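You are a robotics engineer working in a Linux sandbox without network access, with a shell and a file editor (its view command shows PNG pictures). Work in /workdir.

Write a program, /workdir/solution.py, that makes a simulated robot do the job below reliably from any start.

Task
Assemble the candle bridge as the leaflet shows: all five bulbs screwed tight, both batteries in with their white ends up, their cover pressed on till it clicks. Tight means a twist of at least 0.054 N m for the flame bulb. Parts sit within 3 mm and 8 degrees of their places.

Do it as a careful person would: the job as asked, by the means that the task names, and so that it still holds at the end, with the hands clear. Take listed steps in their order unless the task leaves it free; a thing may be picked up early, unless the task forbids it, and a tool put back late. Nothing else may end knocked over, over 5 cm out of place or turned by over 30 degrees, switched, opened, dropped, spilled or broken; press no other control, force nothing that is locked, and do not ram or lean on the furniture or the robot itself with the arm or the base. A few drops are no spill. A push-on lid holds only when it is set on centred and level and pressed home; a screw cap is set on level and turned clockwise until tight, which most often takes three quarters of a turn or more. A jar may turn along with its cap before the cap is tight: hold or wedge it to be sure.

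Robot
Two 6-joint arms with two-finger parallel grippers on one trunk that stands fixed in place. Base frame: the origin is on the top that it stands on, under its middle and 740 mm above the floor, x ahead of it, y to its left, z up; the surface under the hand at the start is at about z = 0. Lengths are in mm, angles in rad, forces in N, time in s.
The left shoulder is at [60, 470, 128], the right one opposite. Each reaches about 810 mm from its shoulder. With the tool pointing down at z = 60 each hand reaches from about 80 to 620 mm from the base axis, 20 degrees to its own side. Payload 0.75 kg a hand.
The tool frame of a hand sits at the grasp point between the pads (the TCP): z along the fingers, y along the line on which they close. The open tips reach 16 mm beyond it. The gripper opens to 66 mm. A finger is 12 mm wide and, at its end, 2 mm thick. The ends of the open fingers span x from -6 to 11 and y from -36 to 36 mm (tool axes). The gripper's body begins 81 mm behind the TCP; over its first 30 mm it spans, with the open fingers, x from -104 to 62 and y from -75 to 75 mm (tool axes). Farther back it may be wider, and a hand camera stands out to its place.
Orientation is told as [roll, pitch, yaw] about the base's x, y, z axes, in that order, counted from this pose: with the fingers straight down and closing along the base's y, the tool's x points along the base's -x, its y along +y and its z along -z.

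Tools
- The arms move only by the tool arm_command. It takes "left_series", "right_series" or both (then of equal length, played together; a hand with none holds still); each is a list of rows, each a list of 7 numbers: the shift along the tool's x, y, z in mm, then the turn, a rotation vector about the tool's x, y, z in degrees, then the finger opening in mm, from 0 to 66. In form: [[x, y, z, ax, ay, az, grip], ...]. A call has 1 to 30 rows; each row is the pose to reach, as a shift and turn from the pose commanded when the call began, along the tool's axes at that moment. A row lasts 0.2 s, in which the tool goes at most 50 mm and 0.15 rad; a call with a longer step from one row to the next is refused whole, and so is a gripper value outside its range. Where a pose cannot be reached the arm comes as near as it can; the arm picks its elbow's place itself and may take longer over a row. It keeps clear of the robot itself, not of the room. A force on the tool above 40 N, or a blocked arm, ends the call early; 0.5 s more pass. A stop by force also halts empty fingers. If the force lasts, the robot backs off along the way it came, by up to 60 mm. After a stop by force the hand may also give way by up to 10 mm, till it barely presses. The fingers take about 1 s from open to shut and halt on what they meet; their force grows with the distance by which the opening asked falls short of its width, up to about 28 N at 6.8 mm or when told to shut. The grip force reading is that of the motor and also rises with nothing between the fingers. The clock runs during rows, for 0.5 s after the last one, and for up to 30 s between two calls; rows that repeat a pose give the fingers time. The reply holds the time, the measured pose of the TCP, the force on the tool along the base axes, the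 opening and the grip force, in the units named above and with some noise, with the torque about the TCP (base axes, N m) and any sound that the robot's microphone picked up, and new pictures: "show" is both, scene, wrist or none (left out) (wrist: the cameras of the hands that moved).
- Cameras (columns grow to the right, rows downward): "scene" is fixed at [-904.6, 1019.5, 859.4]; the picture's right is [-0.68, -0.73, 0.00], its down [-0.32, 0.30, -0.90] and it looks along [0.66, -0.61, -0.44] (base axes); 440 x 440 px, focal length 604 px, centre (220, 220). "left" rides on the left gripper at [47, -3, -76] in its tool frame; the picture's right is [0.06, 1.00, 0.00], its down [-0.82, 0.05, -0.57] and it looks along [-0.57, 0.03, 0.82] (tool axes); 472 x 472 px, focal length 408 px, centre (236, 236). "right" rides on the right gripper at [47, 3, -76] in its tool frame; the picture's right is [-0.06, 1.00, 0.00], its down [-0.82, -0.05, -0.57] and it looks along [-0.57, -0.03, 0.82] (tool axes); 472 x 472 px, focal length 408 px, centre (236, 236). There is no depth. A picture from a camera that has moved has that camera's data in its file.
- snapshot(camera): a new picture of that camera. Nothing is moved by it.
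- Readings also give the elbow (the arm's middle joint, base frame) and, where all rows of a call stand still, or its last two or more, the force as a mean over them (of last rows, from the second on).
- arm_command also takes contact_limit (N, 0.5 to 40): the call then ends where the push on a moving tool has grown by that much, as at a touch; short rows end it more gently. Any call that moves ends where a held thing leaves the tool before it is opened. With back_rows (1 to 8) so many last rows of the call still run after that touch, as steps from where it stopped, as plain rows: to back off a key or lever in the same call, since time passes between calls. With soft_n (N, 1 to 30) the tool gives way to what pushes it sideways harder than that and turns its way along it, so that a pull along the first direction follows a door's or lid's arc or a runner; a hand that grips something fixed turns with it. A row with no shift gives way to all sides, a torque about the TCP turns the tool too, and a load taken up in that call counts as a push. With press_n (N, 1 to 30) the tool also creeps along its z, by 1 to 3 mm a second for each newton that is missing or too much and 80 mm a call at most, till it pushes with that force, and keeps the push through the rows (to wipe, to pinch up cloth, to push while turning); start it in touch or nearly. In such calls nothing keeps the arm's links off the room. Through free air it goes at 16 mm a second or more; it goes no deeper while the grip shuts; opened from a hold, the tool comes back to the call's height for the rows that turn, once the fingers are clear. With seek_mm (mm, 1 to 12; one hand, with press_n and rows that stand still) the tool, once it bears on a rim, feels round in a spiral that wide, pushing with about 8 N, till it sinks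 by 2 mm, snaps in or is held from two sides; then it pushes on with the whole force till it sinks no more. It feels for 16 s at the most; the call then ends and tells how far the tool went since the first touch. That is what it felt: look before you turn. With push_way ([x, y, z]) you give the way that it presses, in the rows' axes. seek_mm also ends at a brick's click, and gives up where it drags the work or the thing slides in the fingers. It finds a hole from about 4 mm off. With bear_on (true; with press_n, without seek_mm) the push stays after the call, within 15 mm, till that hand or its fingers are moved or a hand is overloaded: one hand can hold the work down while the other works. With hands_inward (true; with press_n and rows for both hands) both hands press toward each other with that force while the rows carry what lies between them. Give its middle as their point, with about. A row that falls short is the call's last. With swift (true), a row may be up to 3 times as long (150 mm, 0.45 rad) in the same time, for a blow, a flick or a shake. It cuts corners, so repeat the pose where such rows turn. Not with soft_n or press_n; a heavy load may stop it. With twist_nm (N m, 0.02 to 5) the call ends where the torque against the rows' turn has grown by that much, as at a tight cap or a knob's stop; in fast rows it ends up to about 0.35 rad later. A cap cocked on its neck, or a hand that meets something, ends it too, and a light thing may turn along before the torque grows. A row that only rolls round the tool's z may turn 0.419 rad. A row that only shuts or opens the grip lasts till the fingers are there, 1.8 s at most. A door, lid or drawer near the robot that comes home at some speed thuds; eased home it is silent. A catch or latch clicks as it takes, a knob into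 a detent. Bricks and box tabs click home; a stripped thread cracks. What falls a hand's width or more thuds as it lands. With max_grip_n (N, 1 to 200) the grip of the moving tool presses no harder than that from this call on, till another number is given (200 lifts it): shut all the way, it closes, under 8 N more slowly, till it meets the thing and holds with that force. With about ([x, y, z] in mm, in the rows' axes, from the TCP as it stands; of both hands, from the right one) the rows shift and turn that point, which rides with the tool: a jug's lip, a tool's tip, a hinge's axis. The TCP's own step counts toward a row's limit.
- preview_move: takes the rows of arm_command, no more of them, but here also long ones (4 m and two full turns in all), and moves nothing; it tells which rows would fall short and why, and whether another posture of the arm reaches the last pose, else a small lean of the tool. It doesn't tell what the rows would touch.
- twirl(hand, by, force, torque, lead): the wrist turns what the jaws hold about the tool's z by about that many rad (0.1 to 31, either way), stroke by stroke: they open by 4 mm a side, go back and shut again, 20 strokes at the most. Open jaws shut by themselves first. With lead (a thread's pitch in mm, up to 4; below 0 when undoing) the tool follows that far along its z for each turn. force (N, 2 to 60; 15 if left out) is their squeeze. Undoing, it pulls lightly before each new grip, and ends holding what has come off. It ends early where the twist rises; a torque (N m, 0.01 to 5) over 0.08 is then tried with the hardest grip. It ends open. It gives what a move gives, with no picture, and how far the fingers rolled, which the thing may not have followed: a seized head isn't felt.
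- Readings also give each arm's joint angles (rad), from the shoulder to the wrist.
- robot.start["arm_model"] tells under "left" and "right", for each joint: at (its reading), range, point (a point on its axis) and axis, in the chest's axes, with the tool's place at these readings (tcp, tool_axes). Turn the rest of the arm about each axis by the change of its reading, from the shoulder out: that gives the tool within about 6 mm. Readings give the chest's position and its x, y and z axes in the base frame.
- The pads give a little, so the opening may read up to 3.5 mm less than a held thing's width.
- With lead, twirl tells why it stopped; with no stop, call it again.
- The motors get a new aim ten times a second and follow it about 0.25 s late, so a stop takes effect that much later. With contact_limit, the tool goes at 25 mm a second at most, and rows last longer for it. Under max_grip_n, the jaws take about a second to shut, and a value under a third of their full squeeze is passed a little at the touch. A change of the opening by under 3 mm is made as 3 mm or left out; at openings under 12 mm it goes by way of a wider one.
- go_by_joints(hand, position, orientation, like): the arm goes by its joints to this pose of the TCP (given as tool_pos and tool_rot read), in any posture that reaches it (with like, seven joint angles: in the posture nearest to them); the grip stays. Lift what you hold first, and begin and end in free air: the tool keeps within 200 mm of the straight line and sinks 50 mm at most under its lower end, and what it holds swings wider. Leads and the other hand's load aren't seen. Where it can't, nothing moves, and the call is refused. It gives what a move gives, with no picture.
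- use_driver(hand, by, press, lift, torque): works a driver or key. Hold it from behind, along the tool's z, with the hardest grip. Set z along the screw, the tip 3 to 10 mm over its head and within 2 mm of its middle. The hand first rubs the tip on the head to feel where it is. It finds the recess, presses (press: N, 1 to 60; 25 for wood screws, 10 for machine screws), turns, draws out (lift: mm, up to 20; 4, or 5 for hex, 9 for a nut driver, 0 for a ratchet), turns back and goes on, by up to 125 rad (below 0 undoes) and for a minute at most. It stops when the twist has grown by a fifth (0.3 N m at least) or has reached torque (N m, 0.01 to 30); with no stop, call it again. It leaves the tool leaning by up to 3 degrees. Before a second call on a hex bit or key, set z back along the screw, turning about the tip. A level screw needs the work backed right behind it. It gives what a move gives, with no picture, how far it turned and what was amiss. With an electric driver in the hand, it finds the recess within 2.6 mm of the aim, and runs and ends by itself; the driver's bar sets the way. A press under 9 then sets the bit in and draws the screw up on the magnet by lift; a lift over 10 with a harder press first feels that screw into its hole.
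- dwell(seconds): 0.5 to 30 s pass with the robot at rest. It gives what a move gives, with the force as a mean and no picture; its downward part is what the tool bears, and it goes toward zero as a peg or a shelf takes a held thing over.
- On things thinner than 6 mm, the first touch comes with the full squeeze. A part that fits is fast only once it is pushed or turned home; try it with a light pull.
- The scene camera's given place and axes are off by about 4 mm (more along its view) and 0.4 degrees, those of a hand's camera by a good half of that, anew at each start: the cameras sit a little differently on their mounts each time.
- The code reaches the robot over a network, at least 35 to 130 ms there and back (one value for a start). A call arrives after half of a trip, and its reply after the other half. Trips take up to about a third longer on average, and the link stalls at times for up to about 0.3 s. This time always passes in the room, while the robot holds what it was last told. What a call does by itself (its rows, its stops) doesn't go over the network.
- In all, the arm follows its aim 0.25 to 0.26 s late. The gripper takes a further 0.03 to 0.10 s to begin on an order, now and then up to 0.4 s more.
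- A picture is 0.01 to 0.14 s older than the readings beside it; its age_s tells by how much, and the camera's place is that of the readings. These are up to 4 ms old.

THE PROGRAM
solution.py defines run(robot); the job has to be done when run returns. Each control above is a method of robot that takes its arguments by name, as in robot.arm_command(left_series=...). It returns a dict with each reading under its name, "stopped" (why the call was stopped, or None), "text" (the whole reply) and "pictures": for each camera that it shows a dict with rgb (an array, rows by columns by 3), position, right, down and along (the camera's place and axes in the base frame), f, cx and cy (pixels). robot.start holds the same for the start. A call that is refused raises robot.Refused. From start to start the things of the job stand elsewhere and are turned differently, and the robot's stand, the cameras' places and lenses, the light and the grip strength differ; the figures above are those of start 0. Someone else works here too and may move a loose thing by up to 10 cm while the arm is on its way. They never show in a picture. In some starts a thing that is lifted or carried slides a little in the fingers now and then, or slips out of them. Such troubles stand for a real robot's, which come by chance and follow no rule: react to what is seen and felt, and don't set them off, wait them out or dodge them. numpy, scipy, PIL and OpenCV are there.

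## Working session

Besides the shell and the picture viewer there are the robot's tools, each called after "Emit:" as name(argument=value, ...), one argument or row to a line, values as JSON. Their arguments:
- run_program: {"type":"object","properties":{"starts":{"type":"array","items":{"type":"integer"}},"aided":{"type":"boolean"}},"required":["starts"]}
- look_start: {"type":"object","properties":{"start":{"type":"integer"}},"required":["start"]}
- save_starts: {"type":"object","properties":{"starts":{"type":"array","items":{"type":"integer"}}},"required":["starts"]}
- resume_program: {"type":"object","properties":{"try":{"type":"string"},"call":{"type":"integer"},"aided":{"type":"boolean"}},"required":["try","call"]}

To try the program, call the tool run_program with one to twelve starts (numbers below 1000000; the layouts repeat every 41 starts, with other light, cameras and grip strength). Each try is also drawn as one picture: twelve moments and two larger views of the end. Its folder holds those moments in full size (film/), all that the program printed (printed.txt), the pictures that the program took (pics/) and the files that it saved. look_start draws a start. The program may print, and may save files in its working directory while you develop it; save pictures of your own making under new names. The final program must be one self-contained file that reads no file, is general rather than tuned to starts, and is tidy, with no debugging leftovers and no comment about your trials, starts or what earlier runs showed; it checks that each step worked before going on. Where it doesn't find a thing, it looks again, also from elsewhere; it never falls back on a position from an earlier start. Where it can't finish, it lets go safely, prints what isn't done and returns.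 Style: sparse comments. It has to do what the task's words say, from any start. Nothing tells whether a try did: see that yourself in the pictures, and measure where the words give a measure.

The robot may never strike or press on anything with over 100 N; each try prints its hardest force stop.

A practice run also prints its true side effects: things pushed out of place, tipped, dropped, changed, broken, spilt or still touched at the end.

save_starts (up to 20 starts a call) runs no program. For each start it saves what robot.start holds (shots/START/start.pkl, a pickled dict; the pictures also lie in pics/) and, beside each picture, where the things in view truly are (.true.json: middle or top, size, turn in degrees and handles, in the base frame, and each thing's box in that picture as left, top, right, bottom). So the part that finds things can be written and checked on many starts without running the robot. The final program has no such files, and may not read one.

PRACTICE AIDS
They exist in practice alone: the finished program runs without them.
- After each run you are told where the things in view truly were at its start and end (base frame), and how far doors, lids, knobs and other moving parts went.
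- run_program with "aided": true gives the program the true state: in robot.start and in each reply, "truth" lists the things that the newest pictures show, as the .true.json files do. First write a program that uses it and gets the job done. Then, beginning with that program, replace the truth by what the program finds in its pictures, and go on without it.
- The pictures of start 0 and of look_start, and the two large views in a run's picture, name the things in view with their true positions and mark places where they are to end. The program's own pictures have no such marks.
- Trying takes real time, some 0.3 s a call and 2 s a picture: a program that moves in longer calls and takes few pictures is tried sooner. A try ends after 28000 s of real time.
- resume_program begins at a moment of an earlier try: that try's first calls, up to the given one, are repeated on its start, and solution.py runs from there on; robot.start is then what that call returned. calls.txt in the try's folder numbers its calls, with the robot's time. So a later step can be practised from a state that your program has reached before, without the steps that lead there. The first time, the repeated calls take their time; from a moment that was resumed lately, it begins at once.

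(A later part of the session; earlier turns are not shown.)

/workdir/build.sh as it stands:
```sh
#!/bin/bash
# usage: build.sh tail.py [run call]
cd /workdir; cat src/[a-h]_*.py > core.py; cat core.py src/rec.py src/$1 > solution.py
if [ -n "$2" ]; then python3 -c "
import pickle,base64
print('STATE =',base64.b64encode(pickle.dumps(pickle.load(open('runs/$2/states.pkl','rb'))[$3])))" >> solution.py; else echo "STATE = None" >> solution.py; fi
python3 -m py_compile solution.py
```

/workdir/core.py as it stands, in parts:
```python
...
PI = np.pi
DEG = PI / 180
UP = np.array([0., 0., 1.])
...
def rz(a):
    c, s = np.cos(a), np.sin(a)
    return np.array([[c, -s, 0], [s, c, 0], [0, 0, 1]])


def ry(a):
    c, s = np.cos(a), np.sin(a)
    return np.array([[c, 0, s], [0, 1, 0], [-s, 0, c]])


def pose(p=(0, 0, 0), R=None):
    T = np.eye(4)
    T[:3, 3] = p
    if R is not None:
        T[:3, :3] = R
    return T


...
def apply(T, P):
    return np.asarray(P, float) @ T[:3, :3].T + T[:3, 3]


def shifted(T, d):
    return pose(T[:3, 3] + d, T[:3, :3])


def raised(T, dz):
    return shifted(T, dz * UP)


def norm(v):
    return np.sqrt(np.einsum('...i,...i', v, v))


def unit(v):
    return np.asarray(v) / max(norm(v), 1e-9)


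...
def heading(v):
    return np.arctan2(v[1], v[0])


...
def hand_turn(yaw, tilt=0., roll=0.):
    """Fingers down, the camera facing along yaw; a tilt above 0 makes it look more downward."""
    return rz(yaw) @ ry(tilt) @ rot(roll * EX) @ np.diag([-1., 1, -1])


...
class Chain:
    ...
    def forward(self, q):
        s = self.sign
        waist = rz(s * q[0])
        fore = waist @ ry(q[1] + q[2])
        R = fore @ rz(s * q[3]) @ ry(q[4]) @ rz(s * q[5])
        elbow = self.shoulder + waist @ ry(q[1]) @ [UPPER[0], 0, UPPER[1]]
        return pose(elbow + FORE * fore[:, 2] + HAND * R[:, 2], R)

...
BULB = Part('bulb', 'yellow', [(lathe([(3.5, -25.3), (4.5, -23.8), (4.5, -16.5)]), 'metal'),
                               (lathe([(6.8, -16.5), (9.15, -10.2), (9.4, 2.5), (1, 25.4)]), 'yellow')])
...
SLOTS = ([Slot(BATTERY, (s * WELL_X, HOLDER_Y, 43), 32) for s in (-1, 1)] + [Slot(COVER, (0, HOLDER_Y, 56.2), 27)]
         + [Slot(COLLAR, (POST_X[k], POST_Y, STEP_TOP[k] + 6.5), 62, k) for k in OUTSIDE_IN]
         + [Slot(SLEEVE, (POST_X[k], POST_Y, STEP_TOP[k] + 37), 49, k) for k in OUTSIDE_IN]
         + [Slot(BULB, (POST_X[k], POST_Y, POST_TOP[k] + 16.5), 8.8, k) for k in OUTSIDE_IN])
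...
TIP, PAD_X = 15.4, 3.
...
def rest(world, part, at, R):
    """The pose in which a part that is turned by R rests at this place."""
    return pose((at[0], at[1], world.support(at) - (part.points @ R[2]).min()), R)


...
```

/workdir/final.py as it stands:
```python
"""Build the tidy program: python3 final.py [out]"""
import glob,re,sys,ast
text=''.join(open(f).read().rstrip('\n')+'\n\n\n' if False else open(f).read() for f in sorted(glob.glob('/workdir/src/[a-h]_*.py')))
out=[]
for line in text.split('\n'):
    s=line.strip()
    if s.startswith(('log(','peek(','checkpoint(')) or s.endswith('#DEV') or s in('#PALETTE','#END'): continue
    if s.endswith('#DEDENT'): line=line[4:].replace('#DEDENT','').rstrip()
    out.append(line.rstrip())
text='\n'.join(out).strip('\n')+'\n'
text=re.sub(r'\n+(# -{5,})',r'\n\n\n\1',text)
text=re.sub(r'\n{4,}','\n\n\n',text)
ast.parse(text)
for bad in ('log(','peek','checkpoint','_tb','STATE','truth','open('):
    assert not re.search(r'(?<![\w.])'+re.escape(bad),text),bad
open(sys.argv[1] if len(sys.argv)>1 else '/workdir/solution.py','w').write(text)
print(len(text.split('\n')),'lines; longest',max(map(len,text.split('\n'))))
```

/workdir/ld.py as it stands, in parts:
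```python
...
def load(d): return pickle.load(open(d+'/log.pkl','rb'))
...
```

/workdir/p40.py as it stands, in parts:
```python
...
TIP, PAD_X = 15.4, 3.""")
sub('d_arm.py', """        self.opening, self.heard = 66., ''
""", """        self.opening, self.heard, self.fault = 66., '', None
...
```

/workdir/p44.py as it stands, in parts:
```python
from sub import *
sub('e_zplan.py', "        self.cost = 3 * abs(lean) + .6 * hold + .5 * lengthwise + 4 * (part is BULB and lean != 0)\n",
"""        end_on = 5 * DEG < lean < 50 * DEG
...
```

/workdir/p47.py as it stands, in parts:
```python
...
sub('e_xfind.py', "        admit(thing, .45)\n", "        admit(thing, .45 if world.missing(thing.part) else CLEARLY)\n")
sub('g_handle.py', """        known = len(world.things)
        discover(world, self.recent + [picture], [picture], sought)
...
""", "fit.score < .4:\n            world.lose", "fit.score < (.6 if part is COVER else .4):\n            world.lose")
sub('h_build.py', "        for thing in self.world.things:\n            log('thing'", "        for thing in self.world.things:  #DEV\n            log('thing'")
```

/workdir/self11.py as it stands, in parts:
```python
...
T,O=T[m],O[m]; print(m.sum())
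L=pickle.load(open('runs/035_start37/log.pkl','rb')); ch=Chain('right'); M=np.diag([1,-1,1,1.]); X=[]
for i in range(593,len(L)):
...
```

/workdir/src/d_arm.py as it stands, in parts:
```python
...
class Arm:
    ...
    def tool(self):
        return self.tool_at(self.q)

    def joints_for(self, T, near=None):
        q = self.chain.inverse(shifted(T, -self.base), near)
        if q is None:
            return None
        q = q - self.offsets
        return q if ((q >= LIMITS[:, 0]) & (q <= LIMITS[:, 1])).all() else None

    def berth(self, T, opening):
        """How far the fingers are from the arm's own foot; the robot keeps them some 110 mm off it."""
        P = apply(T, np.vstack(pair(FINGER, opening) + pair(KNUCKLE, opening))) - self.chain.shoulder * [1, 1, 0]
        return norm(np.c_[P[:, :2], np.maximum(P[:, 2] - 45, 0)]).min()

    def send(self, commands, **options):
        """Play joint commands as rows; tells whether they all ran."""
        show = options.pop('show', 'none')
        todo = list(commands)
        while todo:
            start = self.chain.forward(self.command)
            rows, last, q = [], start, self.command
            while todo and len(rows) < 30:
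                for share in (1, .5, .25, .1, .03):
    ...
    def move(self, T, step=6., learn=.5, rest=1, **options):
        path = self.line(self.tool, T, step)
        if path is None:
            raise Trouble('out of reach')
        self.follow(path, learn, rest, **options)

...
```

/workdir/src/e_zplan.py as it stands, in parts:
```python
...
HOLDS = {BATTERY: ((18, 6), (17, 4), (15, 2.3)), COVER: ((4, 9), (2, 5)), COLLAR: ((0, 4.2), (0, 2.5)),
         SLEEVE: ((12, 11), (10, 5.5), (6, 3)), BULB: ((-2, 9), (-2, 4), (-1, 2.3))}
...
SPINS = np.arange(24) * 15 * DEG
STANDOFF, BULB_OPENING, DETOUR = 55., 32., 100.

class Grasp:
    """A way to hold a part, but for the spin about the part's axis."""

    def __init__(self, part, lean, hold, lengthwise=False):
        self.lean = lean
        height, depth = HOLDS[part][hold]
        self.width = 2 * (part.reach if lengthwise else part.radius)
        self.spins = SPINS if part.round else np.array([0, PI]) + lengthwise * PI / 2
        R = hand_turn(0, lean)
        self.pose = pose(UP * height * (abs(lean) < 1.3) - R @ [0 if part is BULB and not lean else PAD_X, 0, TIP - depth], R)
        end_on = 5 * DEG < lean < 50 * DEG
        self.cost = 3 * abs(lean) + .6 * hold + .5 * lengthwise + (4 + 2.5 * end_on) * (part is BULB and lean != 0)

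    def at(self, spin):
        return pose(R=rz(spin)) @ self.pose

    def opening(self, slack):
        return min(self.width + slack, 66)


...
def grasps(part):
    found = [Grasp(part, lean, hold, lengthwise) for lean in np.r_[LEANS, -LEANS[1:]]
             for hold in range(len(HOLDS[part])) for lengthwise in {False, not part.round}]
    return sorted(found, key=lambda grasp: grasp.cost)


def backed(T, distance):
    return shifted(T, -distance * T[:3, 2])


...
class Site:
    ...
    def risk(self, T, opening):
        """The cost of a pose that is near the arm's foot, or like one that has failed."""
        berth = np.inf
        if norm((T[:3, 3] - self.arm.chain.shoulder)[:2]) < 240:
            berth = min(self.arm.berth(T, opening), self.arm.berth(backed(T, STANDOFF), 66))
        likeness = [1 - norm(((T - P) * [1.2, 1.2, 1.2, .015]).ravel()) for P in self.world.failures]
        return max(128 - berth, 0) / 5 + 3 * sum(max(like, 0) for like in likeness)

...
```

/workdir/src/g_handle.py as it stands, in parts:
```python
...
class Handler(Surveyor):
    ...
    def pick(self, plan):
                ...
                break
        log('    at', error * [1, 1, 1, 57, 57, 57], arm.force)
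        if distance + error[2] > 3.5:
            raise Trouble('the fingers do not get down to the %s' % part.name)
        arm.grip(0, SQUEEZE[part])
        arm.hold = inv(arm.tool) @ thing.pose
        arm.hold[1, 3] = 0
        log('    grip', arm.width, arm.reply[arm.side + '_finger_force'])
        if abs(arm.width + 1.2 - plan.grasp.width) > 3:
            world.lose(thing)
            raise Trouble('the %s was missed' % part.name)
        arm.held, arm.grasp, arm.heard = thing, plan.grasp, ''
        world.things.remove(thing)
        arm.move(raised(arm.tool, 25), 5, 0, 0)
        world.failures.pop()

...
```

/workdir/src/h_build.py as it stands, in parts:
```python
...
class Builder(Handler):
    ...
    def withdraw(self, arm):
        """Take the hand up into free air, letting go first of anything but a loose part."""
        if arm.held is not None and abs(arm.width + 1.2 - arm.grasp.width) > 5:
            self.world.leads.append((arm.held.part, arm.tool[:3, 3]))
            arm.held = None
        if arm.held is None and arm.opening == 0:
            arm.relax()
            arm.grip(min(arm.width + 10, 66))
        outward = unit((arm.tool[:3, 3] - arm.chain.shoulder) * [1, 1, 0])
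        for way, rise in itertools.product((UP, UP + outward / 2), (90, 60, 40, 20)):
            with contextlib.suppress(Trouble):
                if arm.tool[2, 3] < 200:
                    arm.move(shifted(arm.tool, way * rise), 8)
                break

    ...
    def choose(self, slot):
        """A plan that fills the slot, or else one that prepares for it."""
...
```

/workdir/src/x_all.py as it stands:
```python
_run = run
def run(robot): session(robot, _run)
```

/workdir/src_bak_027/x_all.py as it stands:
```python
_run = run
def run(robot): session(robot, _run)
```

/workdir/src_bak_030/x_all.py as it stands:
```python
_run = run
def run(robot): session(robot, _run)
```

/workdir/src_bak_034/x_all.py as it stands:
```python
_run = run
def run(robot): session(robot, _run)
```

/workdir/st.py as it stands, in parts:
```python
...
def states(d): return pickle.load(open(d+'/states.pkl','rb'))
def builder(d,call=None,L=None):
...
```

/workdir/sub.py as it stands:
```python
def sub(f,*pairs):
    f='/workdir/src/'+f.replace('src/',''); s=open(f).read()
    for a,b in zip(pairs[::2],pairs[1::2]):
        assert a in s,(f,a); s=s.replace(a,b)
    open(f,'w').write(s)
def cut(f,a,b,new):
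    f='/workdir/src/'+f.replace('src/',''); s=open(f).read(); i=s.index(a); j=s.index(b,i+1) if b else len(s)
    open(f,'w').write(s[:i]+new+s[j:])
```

```bash
cd /workdir && cat > p48.py <<'E'
from sub import *
cut('d_arm.py', "    def berth(", "    def send(", '''    def berth(self, T, opening):
        """About how much nearer to the arm's own foot the robot would let the hand go."""
        q = self.joints_for(T)
        if q is None:
            return -np.inf
        P = apply(self.chain.forward(q), [(0, s * y, z) for y, z in ((5 + opening / 2, -15), (29, -100)) for s in (-1, 1)])
        return (norm(P - self.chain.shoulder * [1, 1, 0] - 47 * UP) - [130, 130, 170, 170]).min()

    def outward(self):
        return unit((self.tool[:3, 3] - self.chain.shoulder) * [1, 1, 0])

''')
cut('e_zplan.py', "class Grasp:", "    def at(self, spin):", '''class Grasp:
    """A way to hold a part, but for the spin about the part's axis. A skewed one only serves to move a lying part."""

    def __init__(self, part, lean, hold, lengthwise=False, skew=0.):
        self.lean = lean
        height, depth = HOLDS[part][hold]
        self.width = 2 * (part.reach if lengthwise else part.radius * np.cos(skew) + part.half * abs(np.sin(skew)))
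        self.narrowest = 11 if skew else self.width
        self.spins = SPINS if part.round else np.array([0, PI]) + lengthwise * PI / 2
        R = hand_turn(0, lean) @ rz(skew)
        self.pose = pose(UP * height * (abs(lean) < 1.3) - R @ [0 if part is BULB and not lean else PAD_X, 0, TIP - depth], R)
        end_on = 5 * DEG < lean < 50 * DEG
        self.cost = 3 * abs(lean) + .6 * hold + .5 * lengthwise + 6 * (skew != 0) + (4 + 2.5 * end_on) * (part is BULB and lean != 0)

    def fits(self, width, slack):
        """Whether fingers that have closed to this width may hold the part."""
        return self.narrowest - slack < width + 1.2 < self.width + slack

''')
sub('e_zplan.py', """lengthwise in {False, not part.round}]
""", """lengthwise in {False, not part.round}]
    if part.half > 2 * part.radius:
        found += [Grasp(part, lean * DEG, 1, skew=skew * DEG) for lean in (90, 70, 110) for skew in (45, 90, 135, -45, -90, -135)]
""", "part.radius * np.cos(skew) +", "part.radius * abs(np.cos(skew)) +",
"""        berth = np.inf
""", """        berth = 25
""", "berth = min(self.arm.berth(T, opening), self.arm.berth(backed(T, STANDOFF), 66))",
"berth = min(self.arm.berth(backed(T, distance), width) for distance, width in ((0, opening), (26, opening), (STANDOFF, 66)))",
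"return max(128 - berth, 0) / 5 + 3", "return (np.inf if berth < -14 else max(25 - berth, 0) ** 2 / 40) + 3")
sub('g_handle.py', "if abs(arm.width + 1.2 - plan.grasp.width) > 3:", "if not plan.grasp.fits(arm.width, 3):",
"arm.move(raised(arm.tool, 25), 5, 0, 0)", "arm.move(shifted(arm.tool, 25 * UP + np.clip(25 - arm.berth(arm.tool, arm.width), 0, 25) * arm.outward()), 5, 0, 0)")
sub('h_build.py', "abs(arm.width + 1.2 - arm.grasp.width) > 5:", "not arm.grasp.fits(arm.width, 5):",
"        outward = unit((arm.tool[:3, 3] - arm.chain.shoulder) * [1, 1, 0])\n", "", "UP + outward / 2", "UP + arm.outward() / 2")
E
python3 p48.py && ./build.sh x_all.py && cat > t45.py <<'E'
from st import *
d='runs/035_start37'; L=load(d); S=states(d); n=max(S); s=builder(d,n,L); a=s.arms[1]; w=s.world
th=w.things[0]; print(th.at,th.pose[:3,2],len(w.things))
def show(th):
    t=time.time()
    try: plan,direct=s.choose(SLOTS[17])
    except Exception as e: print('  none',repr(e)[:50]); w.things=[th]; return
    T=plan.start@plan.grasp.at(plan.spin); out=unit((T[:3,3]-a.chain.shoulder)*[1,1,0])
    print('  direct',direct,'cost %.1f lean %.0f width %.0f open %.0f'%(plan.cost,plan.grasp.lean/DEG,plan.grasp.width,plan.opening),'z.o %.2f y.o %.2f y.z %.2f'%(T[:3,2]@out,T[:3,1]@out,T[2,1]),'berth %.0f %.0f'%(a.berth(T,plan.opening),a.berth(backed(T,55),66)),plan.target.pose[:3,3],'%.0fs'%(time.time()-t))
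s.search=lambda p:None
show(th)
P=th.pose.copy()
for r in(140,128):
  for turn in(0,25,45,65,90):
    u=unit((P[:3,3]-a.chain.shoulder)*[1,1,0]); at=a.chain.shoulder*[1,1,0]+u*r
    th.pose=rest(w,BULB,at,rz(heading(u)+turn*DEG)@ry(PI/2)); print(r,turn,end=''); show(th)
E
timeout 570 python3 t45.py
```

```text
[ 147.72 -362.31    9.62] [-0.96  0.27 -0.  ] 1
  direct False cost 28.6 lean 90 width 51 open 58 z.o -0.46 y.o -0.38 y.z -0.00 berth 8 38 [ 405.  -410.    17.4] 2s
140 0  direct False cost 13.4 lean -62 width 19 open 33 z.o -0.47 y.o 0.00 y.z -0.00 berth 18 49 [ 405.  -410.    17.4] 1s
140 25  direct False cost 14.7 lean -52 width 19 open 33 z.o -0.56 y.o -0.40 y.z -0.00 berth 15 47 [ 405.  -410.    17.4] 1s
140 45  direct False cost 18.1 lean -52 width 19 open 26 z.o -0.45 y.o -0.67 y.z -0.00 berth 10 31 [ 405.  -410.    17.4] 1s
140 65  direct False cost 25.2 lean 90 width 51 open 65 z.o -0.46 y.o 0.40 y.z -0.00 berth 10 41 [ 405.  -410.    17.4] 2s
140 90  direct False cost 20.3 lean 90 width 51 open 65 z.o -0.50 y.o 0.00 y.z -0.00 berth 21 52 [ 405.  -410.    17.4] 1s
128 0  direct False cost 19.7 lean -62 width 19 open 26 z.o -0.47 y.o 0.02 y.z -0.26 berth 9 42 [ 405.  -410.    17.4] 1s
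128 25  direct False cost 28.8 lean -62 width 19 open 26 z.o -0.35 y.o -0.37 y.z -0.26 berth 1 23 [ 405.  -410.    17.4] 1s
128 45  direct False cost 30.1 lean 70 width 49 open 63 z.o -0.41 y.o -0.06 y.z -0.05 berth 4 31 [ 405.  -410.    17.4] 2s
128 65  direct False cost 37.3 lean 90 width 51 open 65 z.o -0.46 y.o 0.40 y.z -0.00 berth -1 30 [ 405.  -410.    17.4] 2s
128 90  direct False cost 25.9 lean 90 width 51 open 65 z.o -0.50 y.o 0.00 y.z -0.00 berth 10 40 [ 405.  -410.    17.4] 1s
```

```bash
cd /workdir && ./build.sh x_all.py 035_start37 592 && sed -n 590,594p runs/035_start37/calls.txt | cut -c1-150
```

```text
590 1088.9 s arm_command
591 1089.9 s arm_command
592 1092.3 s arm_command
593 1099.1 s arm_command
594 1100.5 s arm_command
```

Emit:
resume_program(
  try="035_start37",
  call=592,
  aided=true,
)

```text
start 37: the program ran to its end; ended at 1246 s after 90 calls; force stops 0; side effects: none; picture: runs/036_start37/film.png
truly, at the start (base frame, mm): candle bridge middle [352.0, -43.0, 64.0], turned 81.0 degrees; candle collar middle [217.0, 308.0, 15.0], turned -162.0 degrees; candle sleeve middle [377.0, 363.0, 32.0], turned 157.0 degrees; candle collar middle [245.0, 240.0, 15.0], turned -90.0 degrees; candle sleeve middle [470.0, 309.0, 32.0], turned 139.0 degrees; candle collar middle [169.0, 185.0, 11.0], turned -168.0 degrees; candle sleeve middle [267.0, 153.0, 32.0], turned 86.0 degrees; candle collar middle [458.0, 385.0, 13.0], turned -137.0 degrees; candle sleeve middle [258.0, 369.0, 32.0], turned -12.0 degrees; candle collar middle [319.0, 344.0, 15.0], turned 140.0 degrees; candle sleeve middle [453.0, 222.0, 32.0], turned -128.0 degrees; battery middle [447.0, -386.0, 33.0], turned 52.0 degrees; battery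 middle [340.0, -234.0, 33.0], turned -77.0 degrees; flame bulb middle [214.0, -263.0, 34.0], turned -113.0 degrees; flame bulb middle [230.0, -463.0, 34.0], turned -48.0 degrees; flame bulb middle [141.0, -364.0, 9.0], turned 74.0 degrees
truly, at the end (base frame, mm): candle bridge middle [250.0, -92.0, 64.0], turned 19.0 degrees; candle collar middle [240.0, -64.0, 73.0], turned -32.0 degrees; candle sleeve middle [293.0, -45.0, 85.0], turned 6.0 degrees; candle collar middle [346.0, -27.0, 37.0], turned 30.0 degrees; candle sleeve middle [346.0, -27.0, 67.0], turned 97.0 degrees; candle collar middle [293.0, -45.0, 55.0], turned 53.0 degrees; candle sleeve middle [187.0, -82.0, 85.0], turned 132.0 degrees; candle collar middle [135.0, -101.0, 37.0], turned 157.0 degrees; candle sleeve middle [240.0, -63.0, 103.0], turned 86.0 degrees; candle collar middle [188.0, -82.0, 55.0], turned -112.0 degrees; candle sleeve middle [135.0, -100.0, 67.0], turned 173.0 degrees; flame bulb middle [346.0, -27.0, 109.0], turned -88.0 degrees; flame bulb middle [293.0, -45.0, 127.0], turned -9.0 degrees; flame bulb middle [240.0, -63.0, 145.0], turned 69.0 degrees; flame bulb middle [187.0, -82.0, 127.0], turned -166.0 degrees; flame bulb middle [135.0, -100.0, 109.0], turned -54.0 degrees
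The candle bridge is assembled.
```

```bash
cd /workdir && cut -c1-190 runs/036_start37/dbg.txt | grep -v "bridge\|down 10\|down 5\|stroke" | head -40
```

```text
CHECKPOINT 592
SLOT 17 bulb
  pick bulb right [ 147.72 -362.31    9.62] up -0.00 lean 90 cost 28.61 score 0.86 125 [ 0.67 -1.21  0.4  -0.9  -2.03 -0.52]
    at [-0.33 -0.17 -0.11  0.18 -0.07 -0.14] [-0.6  1.5  8.4]
    grip 49.9 16.1
  lay down [ 405.  -410.    17.4] [ 0.82 -0.58  0.  ]
    load 0.81 152 [ 0.3   0.11  0.14  0.05 -0.2   0.13]
  pick bulb right [ 405.  -410.    17.4] up 0.00 lean -45 cost 9.33 score 0.9 122 [ 3.5   1.    3.22  0.04  2.37 -0.13]
    at [-0.04  0.18 -0.28 -0.1  -0.08 -0.07] [12.2 -1.  -0.7]
    grip 17.6 16.4
    load 0.86 126 [-0.49 -0.17  0.66 -0.58  1.35  0.56]
    load 0.81 125 [-0.02  0.    0.01  0.08  0.26 -0.12]
    down -4.5 [0.44 0.12 0.68 0.14 0.12 0.49] [-1.   1.   7.2]
    load 0.79 125 [ 0.11  0.14 -0.01  0.22 -2.02 -0.25]
    seen bulb 0.76 79 4241 0.86 [-0.04 -0.03  0.13 -0.2  -0.09  0.04]
real 177.63 cpu 7.02
```

```bash
cd /workdir && cat > src/x_skew.py <<'E'
_g = grasps
def grasps(part):
    return [g for g in _g(part) if not (g.narrowest == 11 and g.width > 50.4)]
E
./build.sh x_skew.py 035_start37 592
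```

```text
(no output)
```

Emit:
resume_program(
  try="035_start37",
  call=592,
  aided=true,
)

```text
start 37: the program crashed; ended at 1100 s after 2 calls; force stops 0; side effects: none; picture: runs/037_start37/film.png
truly, at the start (base frame, mm): candle bridge middle [352.0, -43.0, 64.0], turned 81.0 degrees; candle collar middle [217.0, 308.0, 15.0], turned -162.0 degrees; candle sleeve middle [377.0, 363.0, 32.0], turned 157.0 degrees; candle collar middle [245.0, 240.0, 15.0], turned -90.0 degrees; candle sleeve middle [470.0, 309.0, 32.0], turned 139.0 degrees; candle collar middle [169.0, 185.0, 11.0], turned -168.0 degrees; candle sleeve middle [267.0, 153.0, 32.0], turned 86.0 degrees; candle collar middle [458.0, 385.0, 13.0], turned -137.0 degrees; candle sleeve middle [258.0, 369.0, 32.0], turned -12.0 degrees; candle collar middle [319.0, 344.0, 15.0], turned 140.0 degrees; candle sleeve middle [453.0, 222.0, 32.0], turned -128.0 degrees; battery middle [447.0, -386.0, 33.0], turned 52.0 degrees; battery middle [340.0, -234.0, 33.0], turned -77.0 degrees; flame bulb middle [214.0, -263.0, 34.0], turned -113.0 degrees; flame bulb middle [230.0, -463.0, 34.0], turned -48.0 degrees; flame bulb middle [141.0, -364.0, 9.0], turned 74.0 degrees
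truly, at the end (base frame, mm): candle bridge middle [250.0, -92.0, 64.0], turned 19.0 degrees; candle collar middle [240.0, -64.0, 73.0], turned -33.0 degrees; candle sleeve middle [293.0, -45.0, 85.0], turned 6.0 degrees; candle collar middle [346.0, -28.0, 37.0], turned 30.0 degrees; candle sleeve middle [346.0, -27.0, 67.0], turned 97.0 degrees; candle collar middle [293.0, -45.0, 55.0], turned 53.0 degrees; candle sleeve middle [188.0, -82.0, 85.0], turned 132.0 degrees; candle collar middle [135.0, -101.0, 37.0], turned 157.0 degrees; candle sleeve middle [241.0, -63.0, 103.0], turned 86.0 degrees; candle collar middle [188.0, -82.0, 55.0], turned -112.0 degrees; candle sleeve middle [135.0, -100.0, 67.0], turned 172.0 degrees; flame bulb middle [346.0, -27.0, 109.0], turned -88.0 degrees; flame bulb middle [293.0, -45.0, 127.0], turned -9.0 degrees; flame bulb middle [141.0, -364.0, 9.0], turned 74.0 degrees; flame bulb middle [188.0, -82.0, 127.0], turned -166.0 degrees; flame bulb middle [135.0, -100.0, 109.0], turned -54.0 degrees
Not fitted: bulb (1).
Traceback (most recent call last):
  File "solution.py", line 2052, in run
    builder.assemble()
    ~~~~~~~~~~~~~~~~^^
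  File "solution.py", line 2032, in assemble
    checkpoint(self, self.robot)
    ~~~~~~~~~~^^^^^^^^^^^^^^^^^^
  File "solution.py", line 2084, in checkpoint
    w = s.world; n = len(robot.log) - 1 + robot.first
                     ~~~^^^^^^^^^^^
TypeError: object of type 'function' has no len()
```

```bash
cd /workdir && cut -c1-190 runs/037_start37/dbg.txt | grep -v "bridge\|down 10\|down 5\|stroke" | head -40
```

```text
cut: runs/037_start37/dbg.txt: No such file or directory
```

```bash
cd /workdir && cat src/x_all.py >> src/x_skew.py && ./build.sh x_skew.py 035_start37 592
```

```text
(no output)
```

Emit:
resume_program(
  try="035_start37",
  call=592,
  aided=true,
)

```text
start 37: the program ran to its end; ended at 1256 s after 92 calls; force stops 0; side effects: none; picture: runs/038_start37/film.png
truly, at the start (base frame, mm): candle bridge middle [352.0, -43.0, 64.0], turned 81.0 degrees; candle collar middle [217.0, 308.0, 15.0], turned -162.0 degrees; candle sleeve middle [377.0, 363.0, 32.0], turned 157.0 degrees; candle collar middle [245.0, 240.0, 15.0], turned -90.0 degrees; candle sleeve middle [470.0, 309.0, 32.0], turned 139.0 degrees; candle collar middle [169.0, 185.0, 11.0], turned -168.0 degrees; candle sleeve middle [267.0, 153.0, 32.0], turned 86.0 degrees; candle collar middle [458.0, 385.0, 13.0], turned -137.0 degrees; candle sleeve middle [258.0, 369.0, 32.0], turned -12.0 degrees; candle collar middle [319.0, 344.0, 15.0], turned 140.0 degrees; candle sleeve middle [453.0, 222.0, 32.0], turned -128.0 degrees; battery middle [447.0, -386.0, 33.0], turned 52.0 degrees; battery middle [340.0, -234.0, 33.0], turned -77.0 degrees; flame bulb middle [214.0, -263.0, 34.0], turned -113.0 degrees; flame bulb middle [230.0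, -463.0, 34.0], turned -48.0 degrees; flame bulb middle [141.0, -364.0, 9.0], turned 74.0 degrees
truly, at the end (base frame, mm): candle bridge middle [250.0, -92.0, 64.0], turned 19.0 degrees; candle collar middle [240.0, -64.0, 73.0], turned -33.0 degrees; candle sleeve middle [293.0, -45.0, 85.0], turned 6.0 degrees; candle collar middle [346.0, -28.0, 37.0], turned 29.0 degrees; candle sleeve middle [346.0, -27.0, 67.0], turned 97.0 degrees; candle collar middle [293.0, -45.0, 55.0], turned 53.0 degrees; candle sleeve middle [188.0, -81.0, 85.0], turned 131.0 degrees; candle collar middle [135.0, -100.0, 37.0], turned 156.0 degrees; candle sleeve middle [241.0, -63.0, 103.0], turned 85.0 degrees; candle collar middle [188.0, -81.0, 55.0], turned -112.0 degrees; candle sleeve middle [135.0, -99.0, 67.0], turned 172.0 degrees; flame bulb middle [347.0, -27.0, 109.0], turned -88.0 degrees; flame bulb middle [294.0, -45.0, 127.0], turned -9.0 degrees; flame bulb middle [241.0, -63.0, 145.0], turned 120.0 degrees; flame bulb middle [188.0, -81.0, 127.0], turned -166.0 degrees; flame bulb middle [134.0, -99.0, 109.0], turned -54.0 degrees
The candle bridge is assembled.
```

```bash
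cd /workdir && cut -c1-190 runs/038_start37/dbg.txt | grep -v "bridge\|down 10\|down 5\|stroke" | head -40
```

```text
CHECKPOINT 592
SLOT 17 bulb
  pick bulb right [ 147.72 -362.31    9.62] up -0.00 lean 110 cost 30.96 score 0.89 126 [ 0.67 -0.52  0.32  0.05 -1.51 -0.7 ]
    at [-0.18  0.26 -0.78  0.51 -0.28 -0.12] [ 2.1 -0.3  7.5]
    grip 17.2 17.6
  lay down [ 405.  -410.    17.4] [ 0.17 -0.99  0.  ]
    load 0.13 94 [ 0.92 -0.16 -0.58 -0.   -1.02  0.1 ]
      peek peek_01_load.png
  pick bulb right [ 405.  -410.    17.4] up 0.00 lean -45 cost 9.44 score 0.11 118 [ 2.64 -3.   -0.02 -0.53 -0.29 10.78]
      peek peek_02_pick.png
TROUBLE the bulb is not where it was pick
lead bulb [ 405.  -410.    17.4]
  new bulb [ 403.72 -406.73   17.7 ] -0.01 0.87
  pick bulb right [ 403.72 -406.73   17.7 ] up -0.01 lean -45 cost 9.4 score 0.88 122 [ 1.48 -0.57  3.22  0.93  1.7   0.08]
    at [ 0.44 -0.13 -0.66  0.05 -0.12 -0.06] [17.8 -0.9 -4.8]
    grip 17.6 16.6
    load 0.85 126 [-0.6   0.04  1.   -0.03  0.51  0.11]
    load 0.83 126 [-0.02  0.   -0.01  0.06  0.47 -0.03]
    down -4.5 [ 0.67 -0.06  1.32  0.41 -0.28  0.43] [-0.8  1.4  6.6]
    load 0.86 124 [ 0.48 -0.02 -0.59 -0.11 -5.73 -0.07]
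    seen bulb 0.76 77 4036 0.86 [-0.09  0.03 -0.03 -0.16 -0.26 -0.01]
real 191.81 cpu 7.0
```

```bash
cd /workdir && ls && ./build.sh x_all.py && wc -l solution.py src/*.py && python3 final.py /tmp/fin.py && wc -l /tmp/fin.py
```

```text
__pycache__
ba0.py
ba1.pkl
ba1.py
build.sh
c1.pkl
c2.pkl
cal0.pkl
cal0.py
cal1.py
cal1_base.pkl
cal1_both.pkl
cal1_flex.pkl
cal1_plain.pkl
cal2.py
cal2_base.pkl
cal2_both.pkl
cal2_flex.pkl
cal2_plain.pkl
core.py
dev.py
ds.pkl
ds.py
e1.txt
e2.txt
err0.py
err1.py
final.py
fitself.py
fitself2.py
fitself3.py
fitself4.py
fitself5.py
fitself6.py
fitself7.py
fr.py
hull.py
kin.py
lag.pkl
lag.py
lag1.py
lag2.py
lag3.py
lag4.py
lag5.py
ld.py
lds.py
mc.py
mc_b.txt
mc_s.txt
modelfit.py
montage.py
o0.txt
o1.txt
p1.py
p2.py
p3.py
p40.py
p41.py
p42.py
p43.py
p44.py
p45.py
p46.py
p47.py
p48.py
pal.pkl
pal0.py
pal1.py
pics
pm.pkl
rep.py
replay.py
runs
self.pkl
self10.py
self11.py
self8.pkl
self8.py
self9.py
self9_1.pkl
self9_2.pkl
self9_3.pkl
shots
solution.py
solution_030.py
src
src_bak_027
src_bak_030
src_bak_034
st.py
start0
stat1.py
stat2.py
stat3.py
stat4.py
stat5.py
stats.py
sub.py
t.py
t30.py
t31.py
t32.py
t33.py
t34.py
t35.py
t36.py
t37.py
t38.py
t39.py
t40.py
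t41.py
t42.py
t43.py
t44.py
t45.py
tfind.py
tl.py
tplan.py
tr.py
tsurv.py
tw.py
v
v.png
vis0.py
w0.txt
w1.txt
worst.py
worst2.py
  2107 solution.py
   159 src/a_base.py
   148 src/b_shapes.py
   274 src/c_vision.py
   226 src/d_arm.py
   179 src/e_world.py
   122 src/e_xfind.py
   286 src/e_zplan.py
    98 src/f_survey.py
   367 src/g_handle.py
   199 src/h_build.py
    46 src/rec.py
     2 src/x_all.py
    18 src/x_close.py
    40 src/x_collect.py
     6 src/x_cover.py
    32 src/x_one.py
    29 src/x_probe.py
    23 src/x_screw.py
     5 src/x_skew.py
    10 src/x_step.py
  4376 total
2016 lines; longest 159
2015 /tmp/fin.py
```

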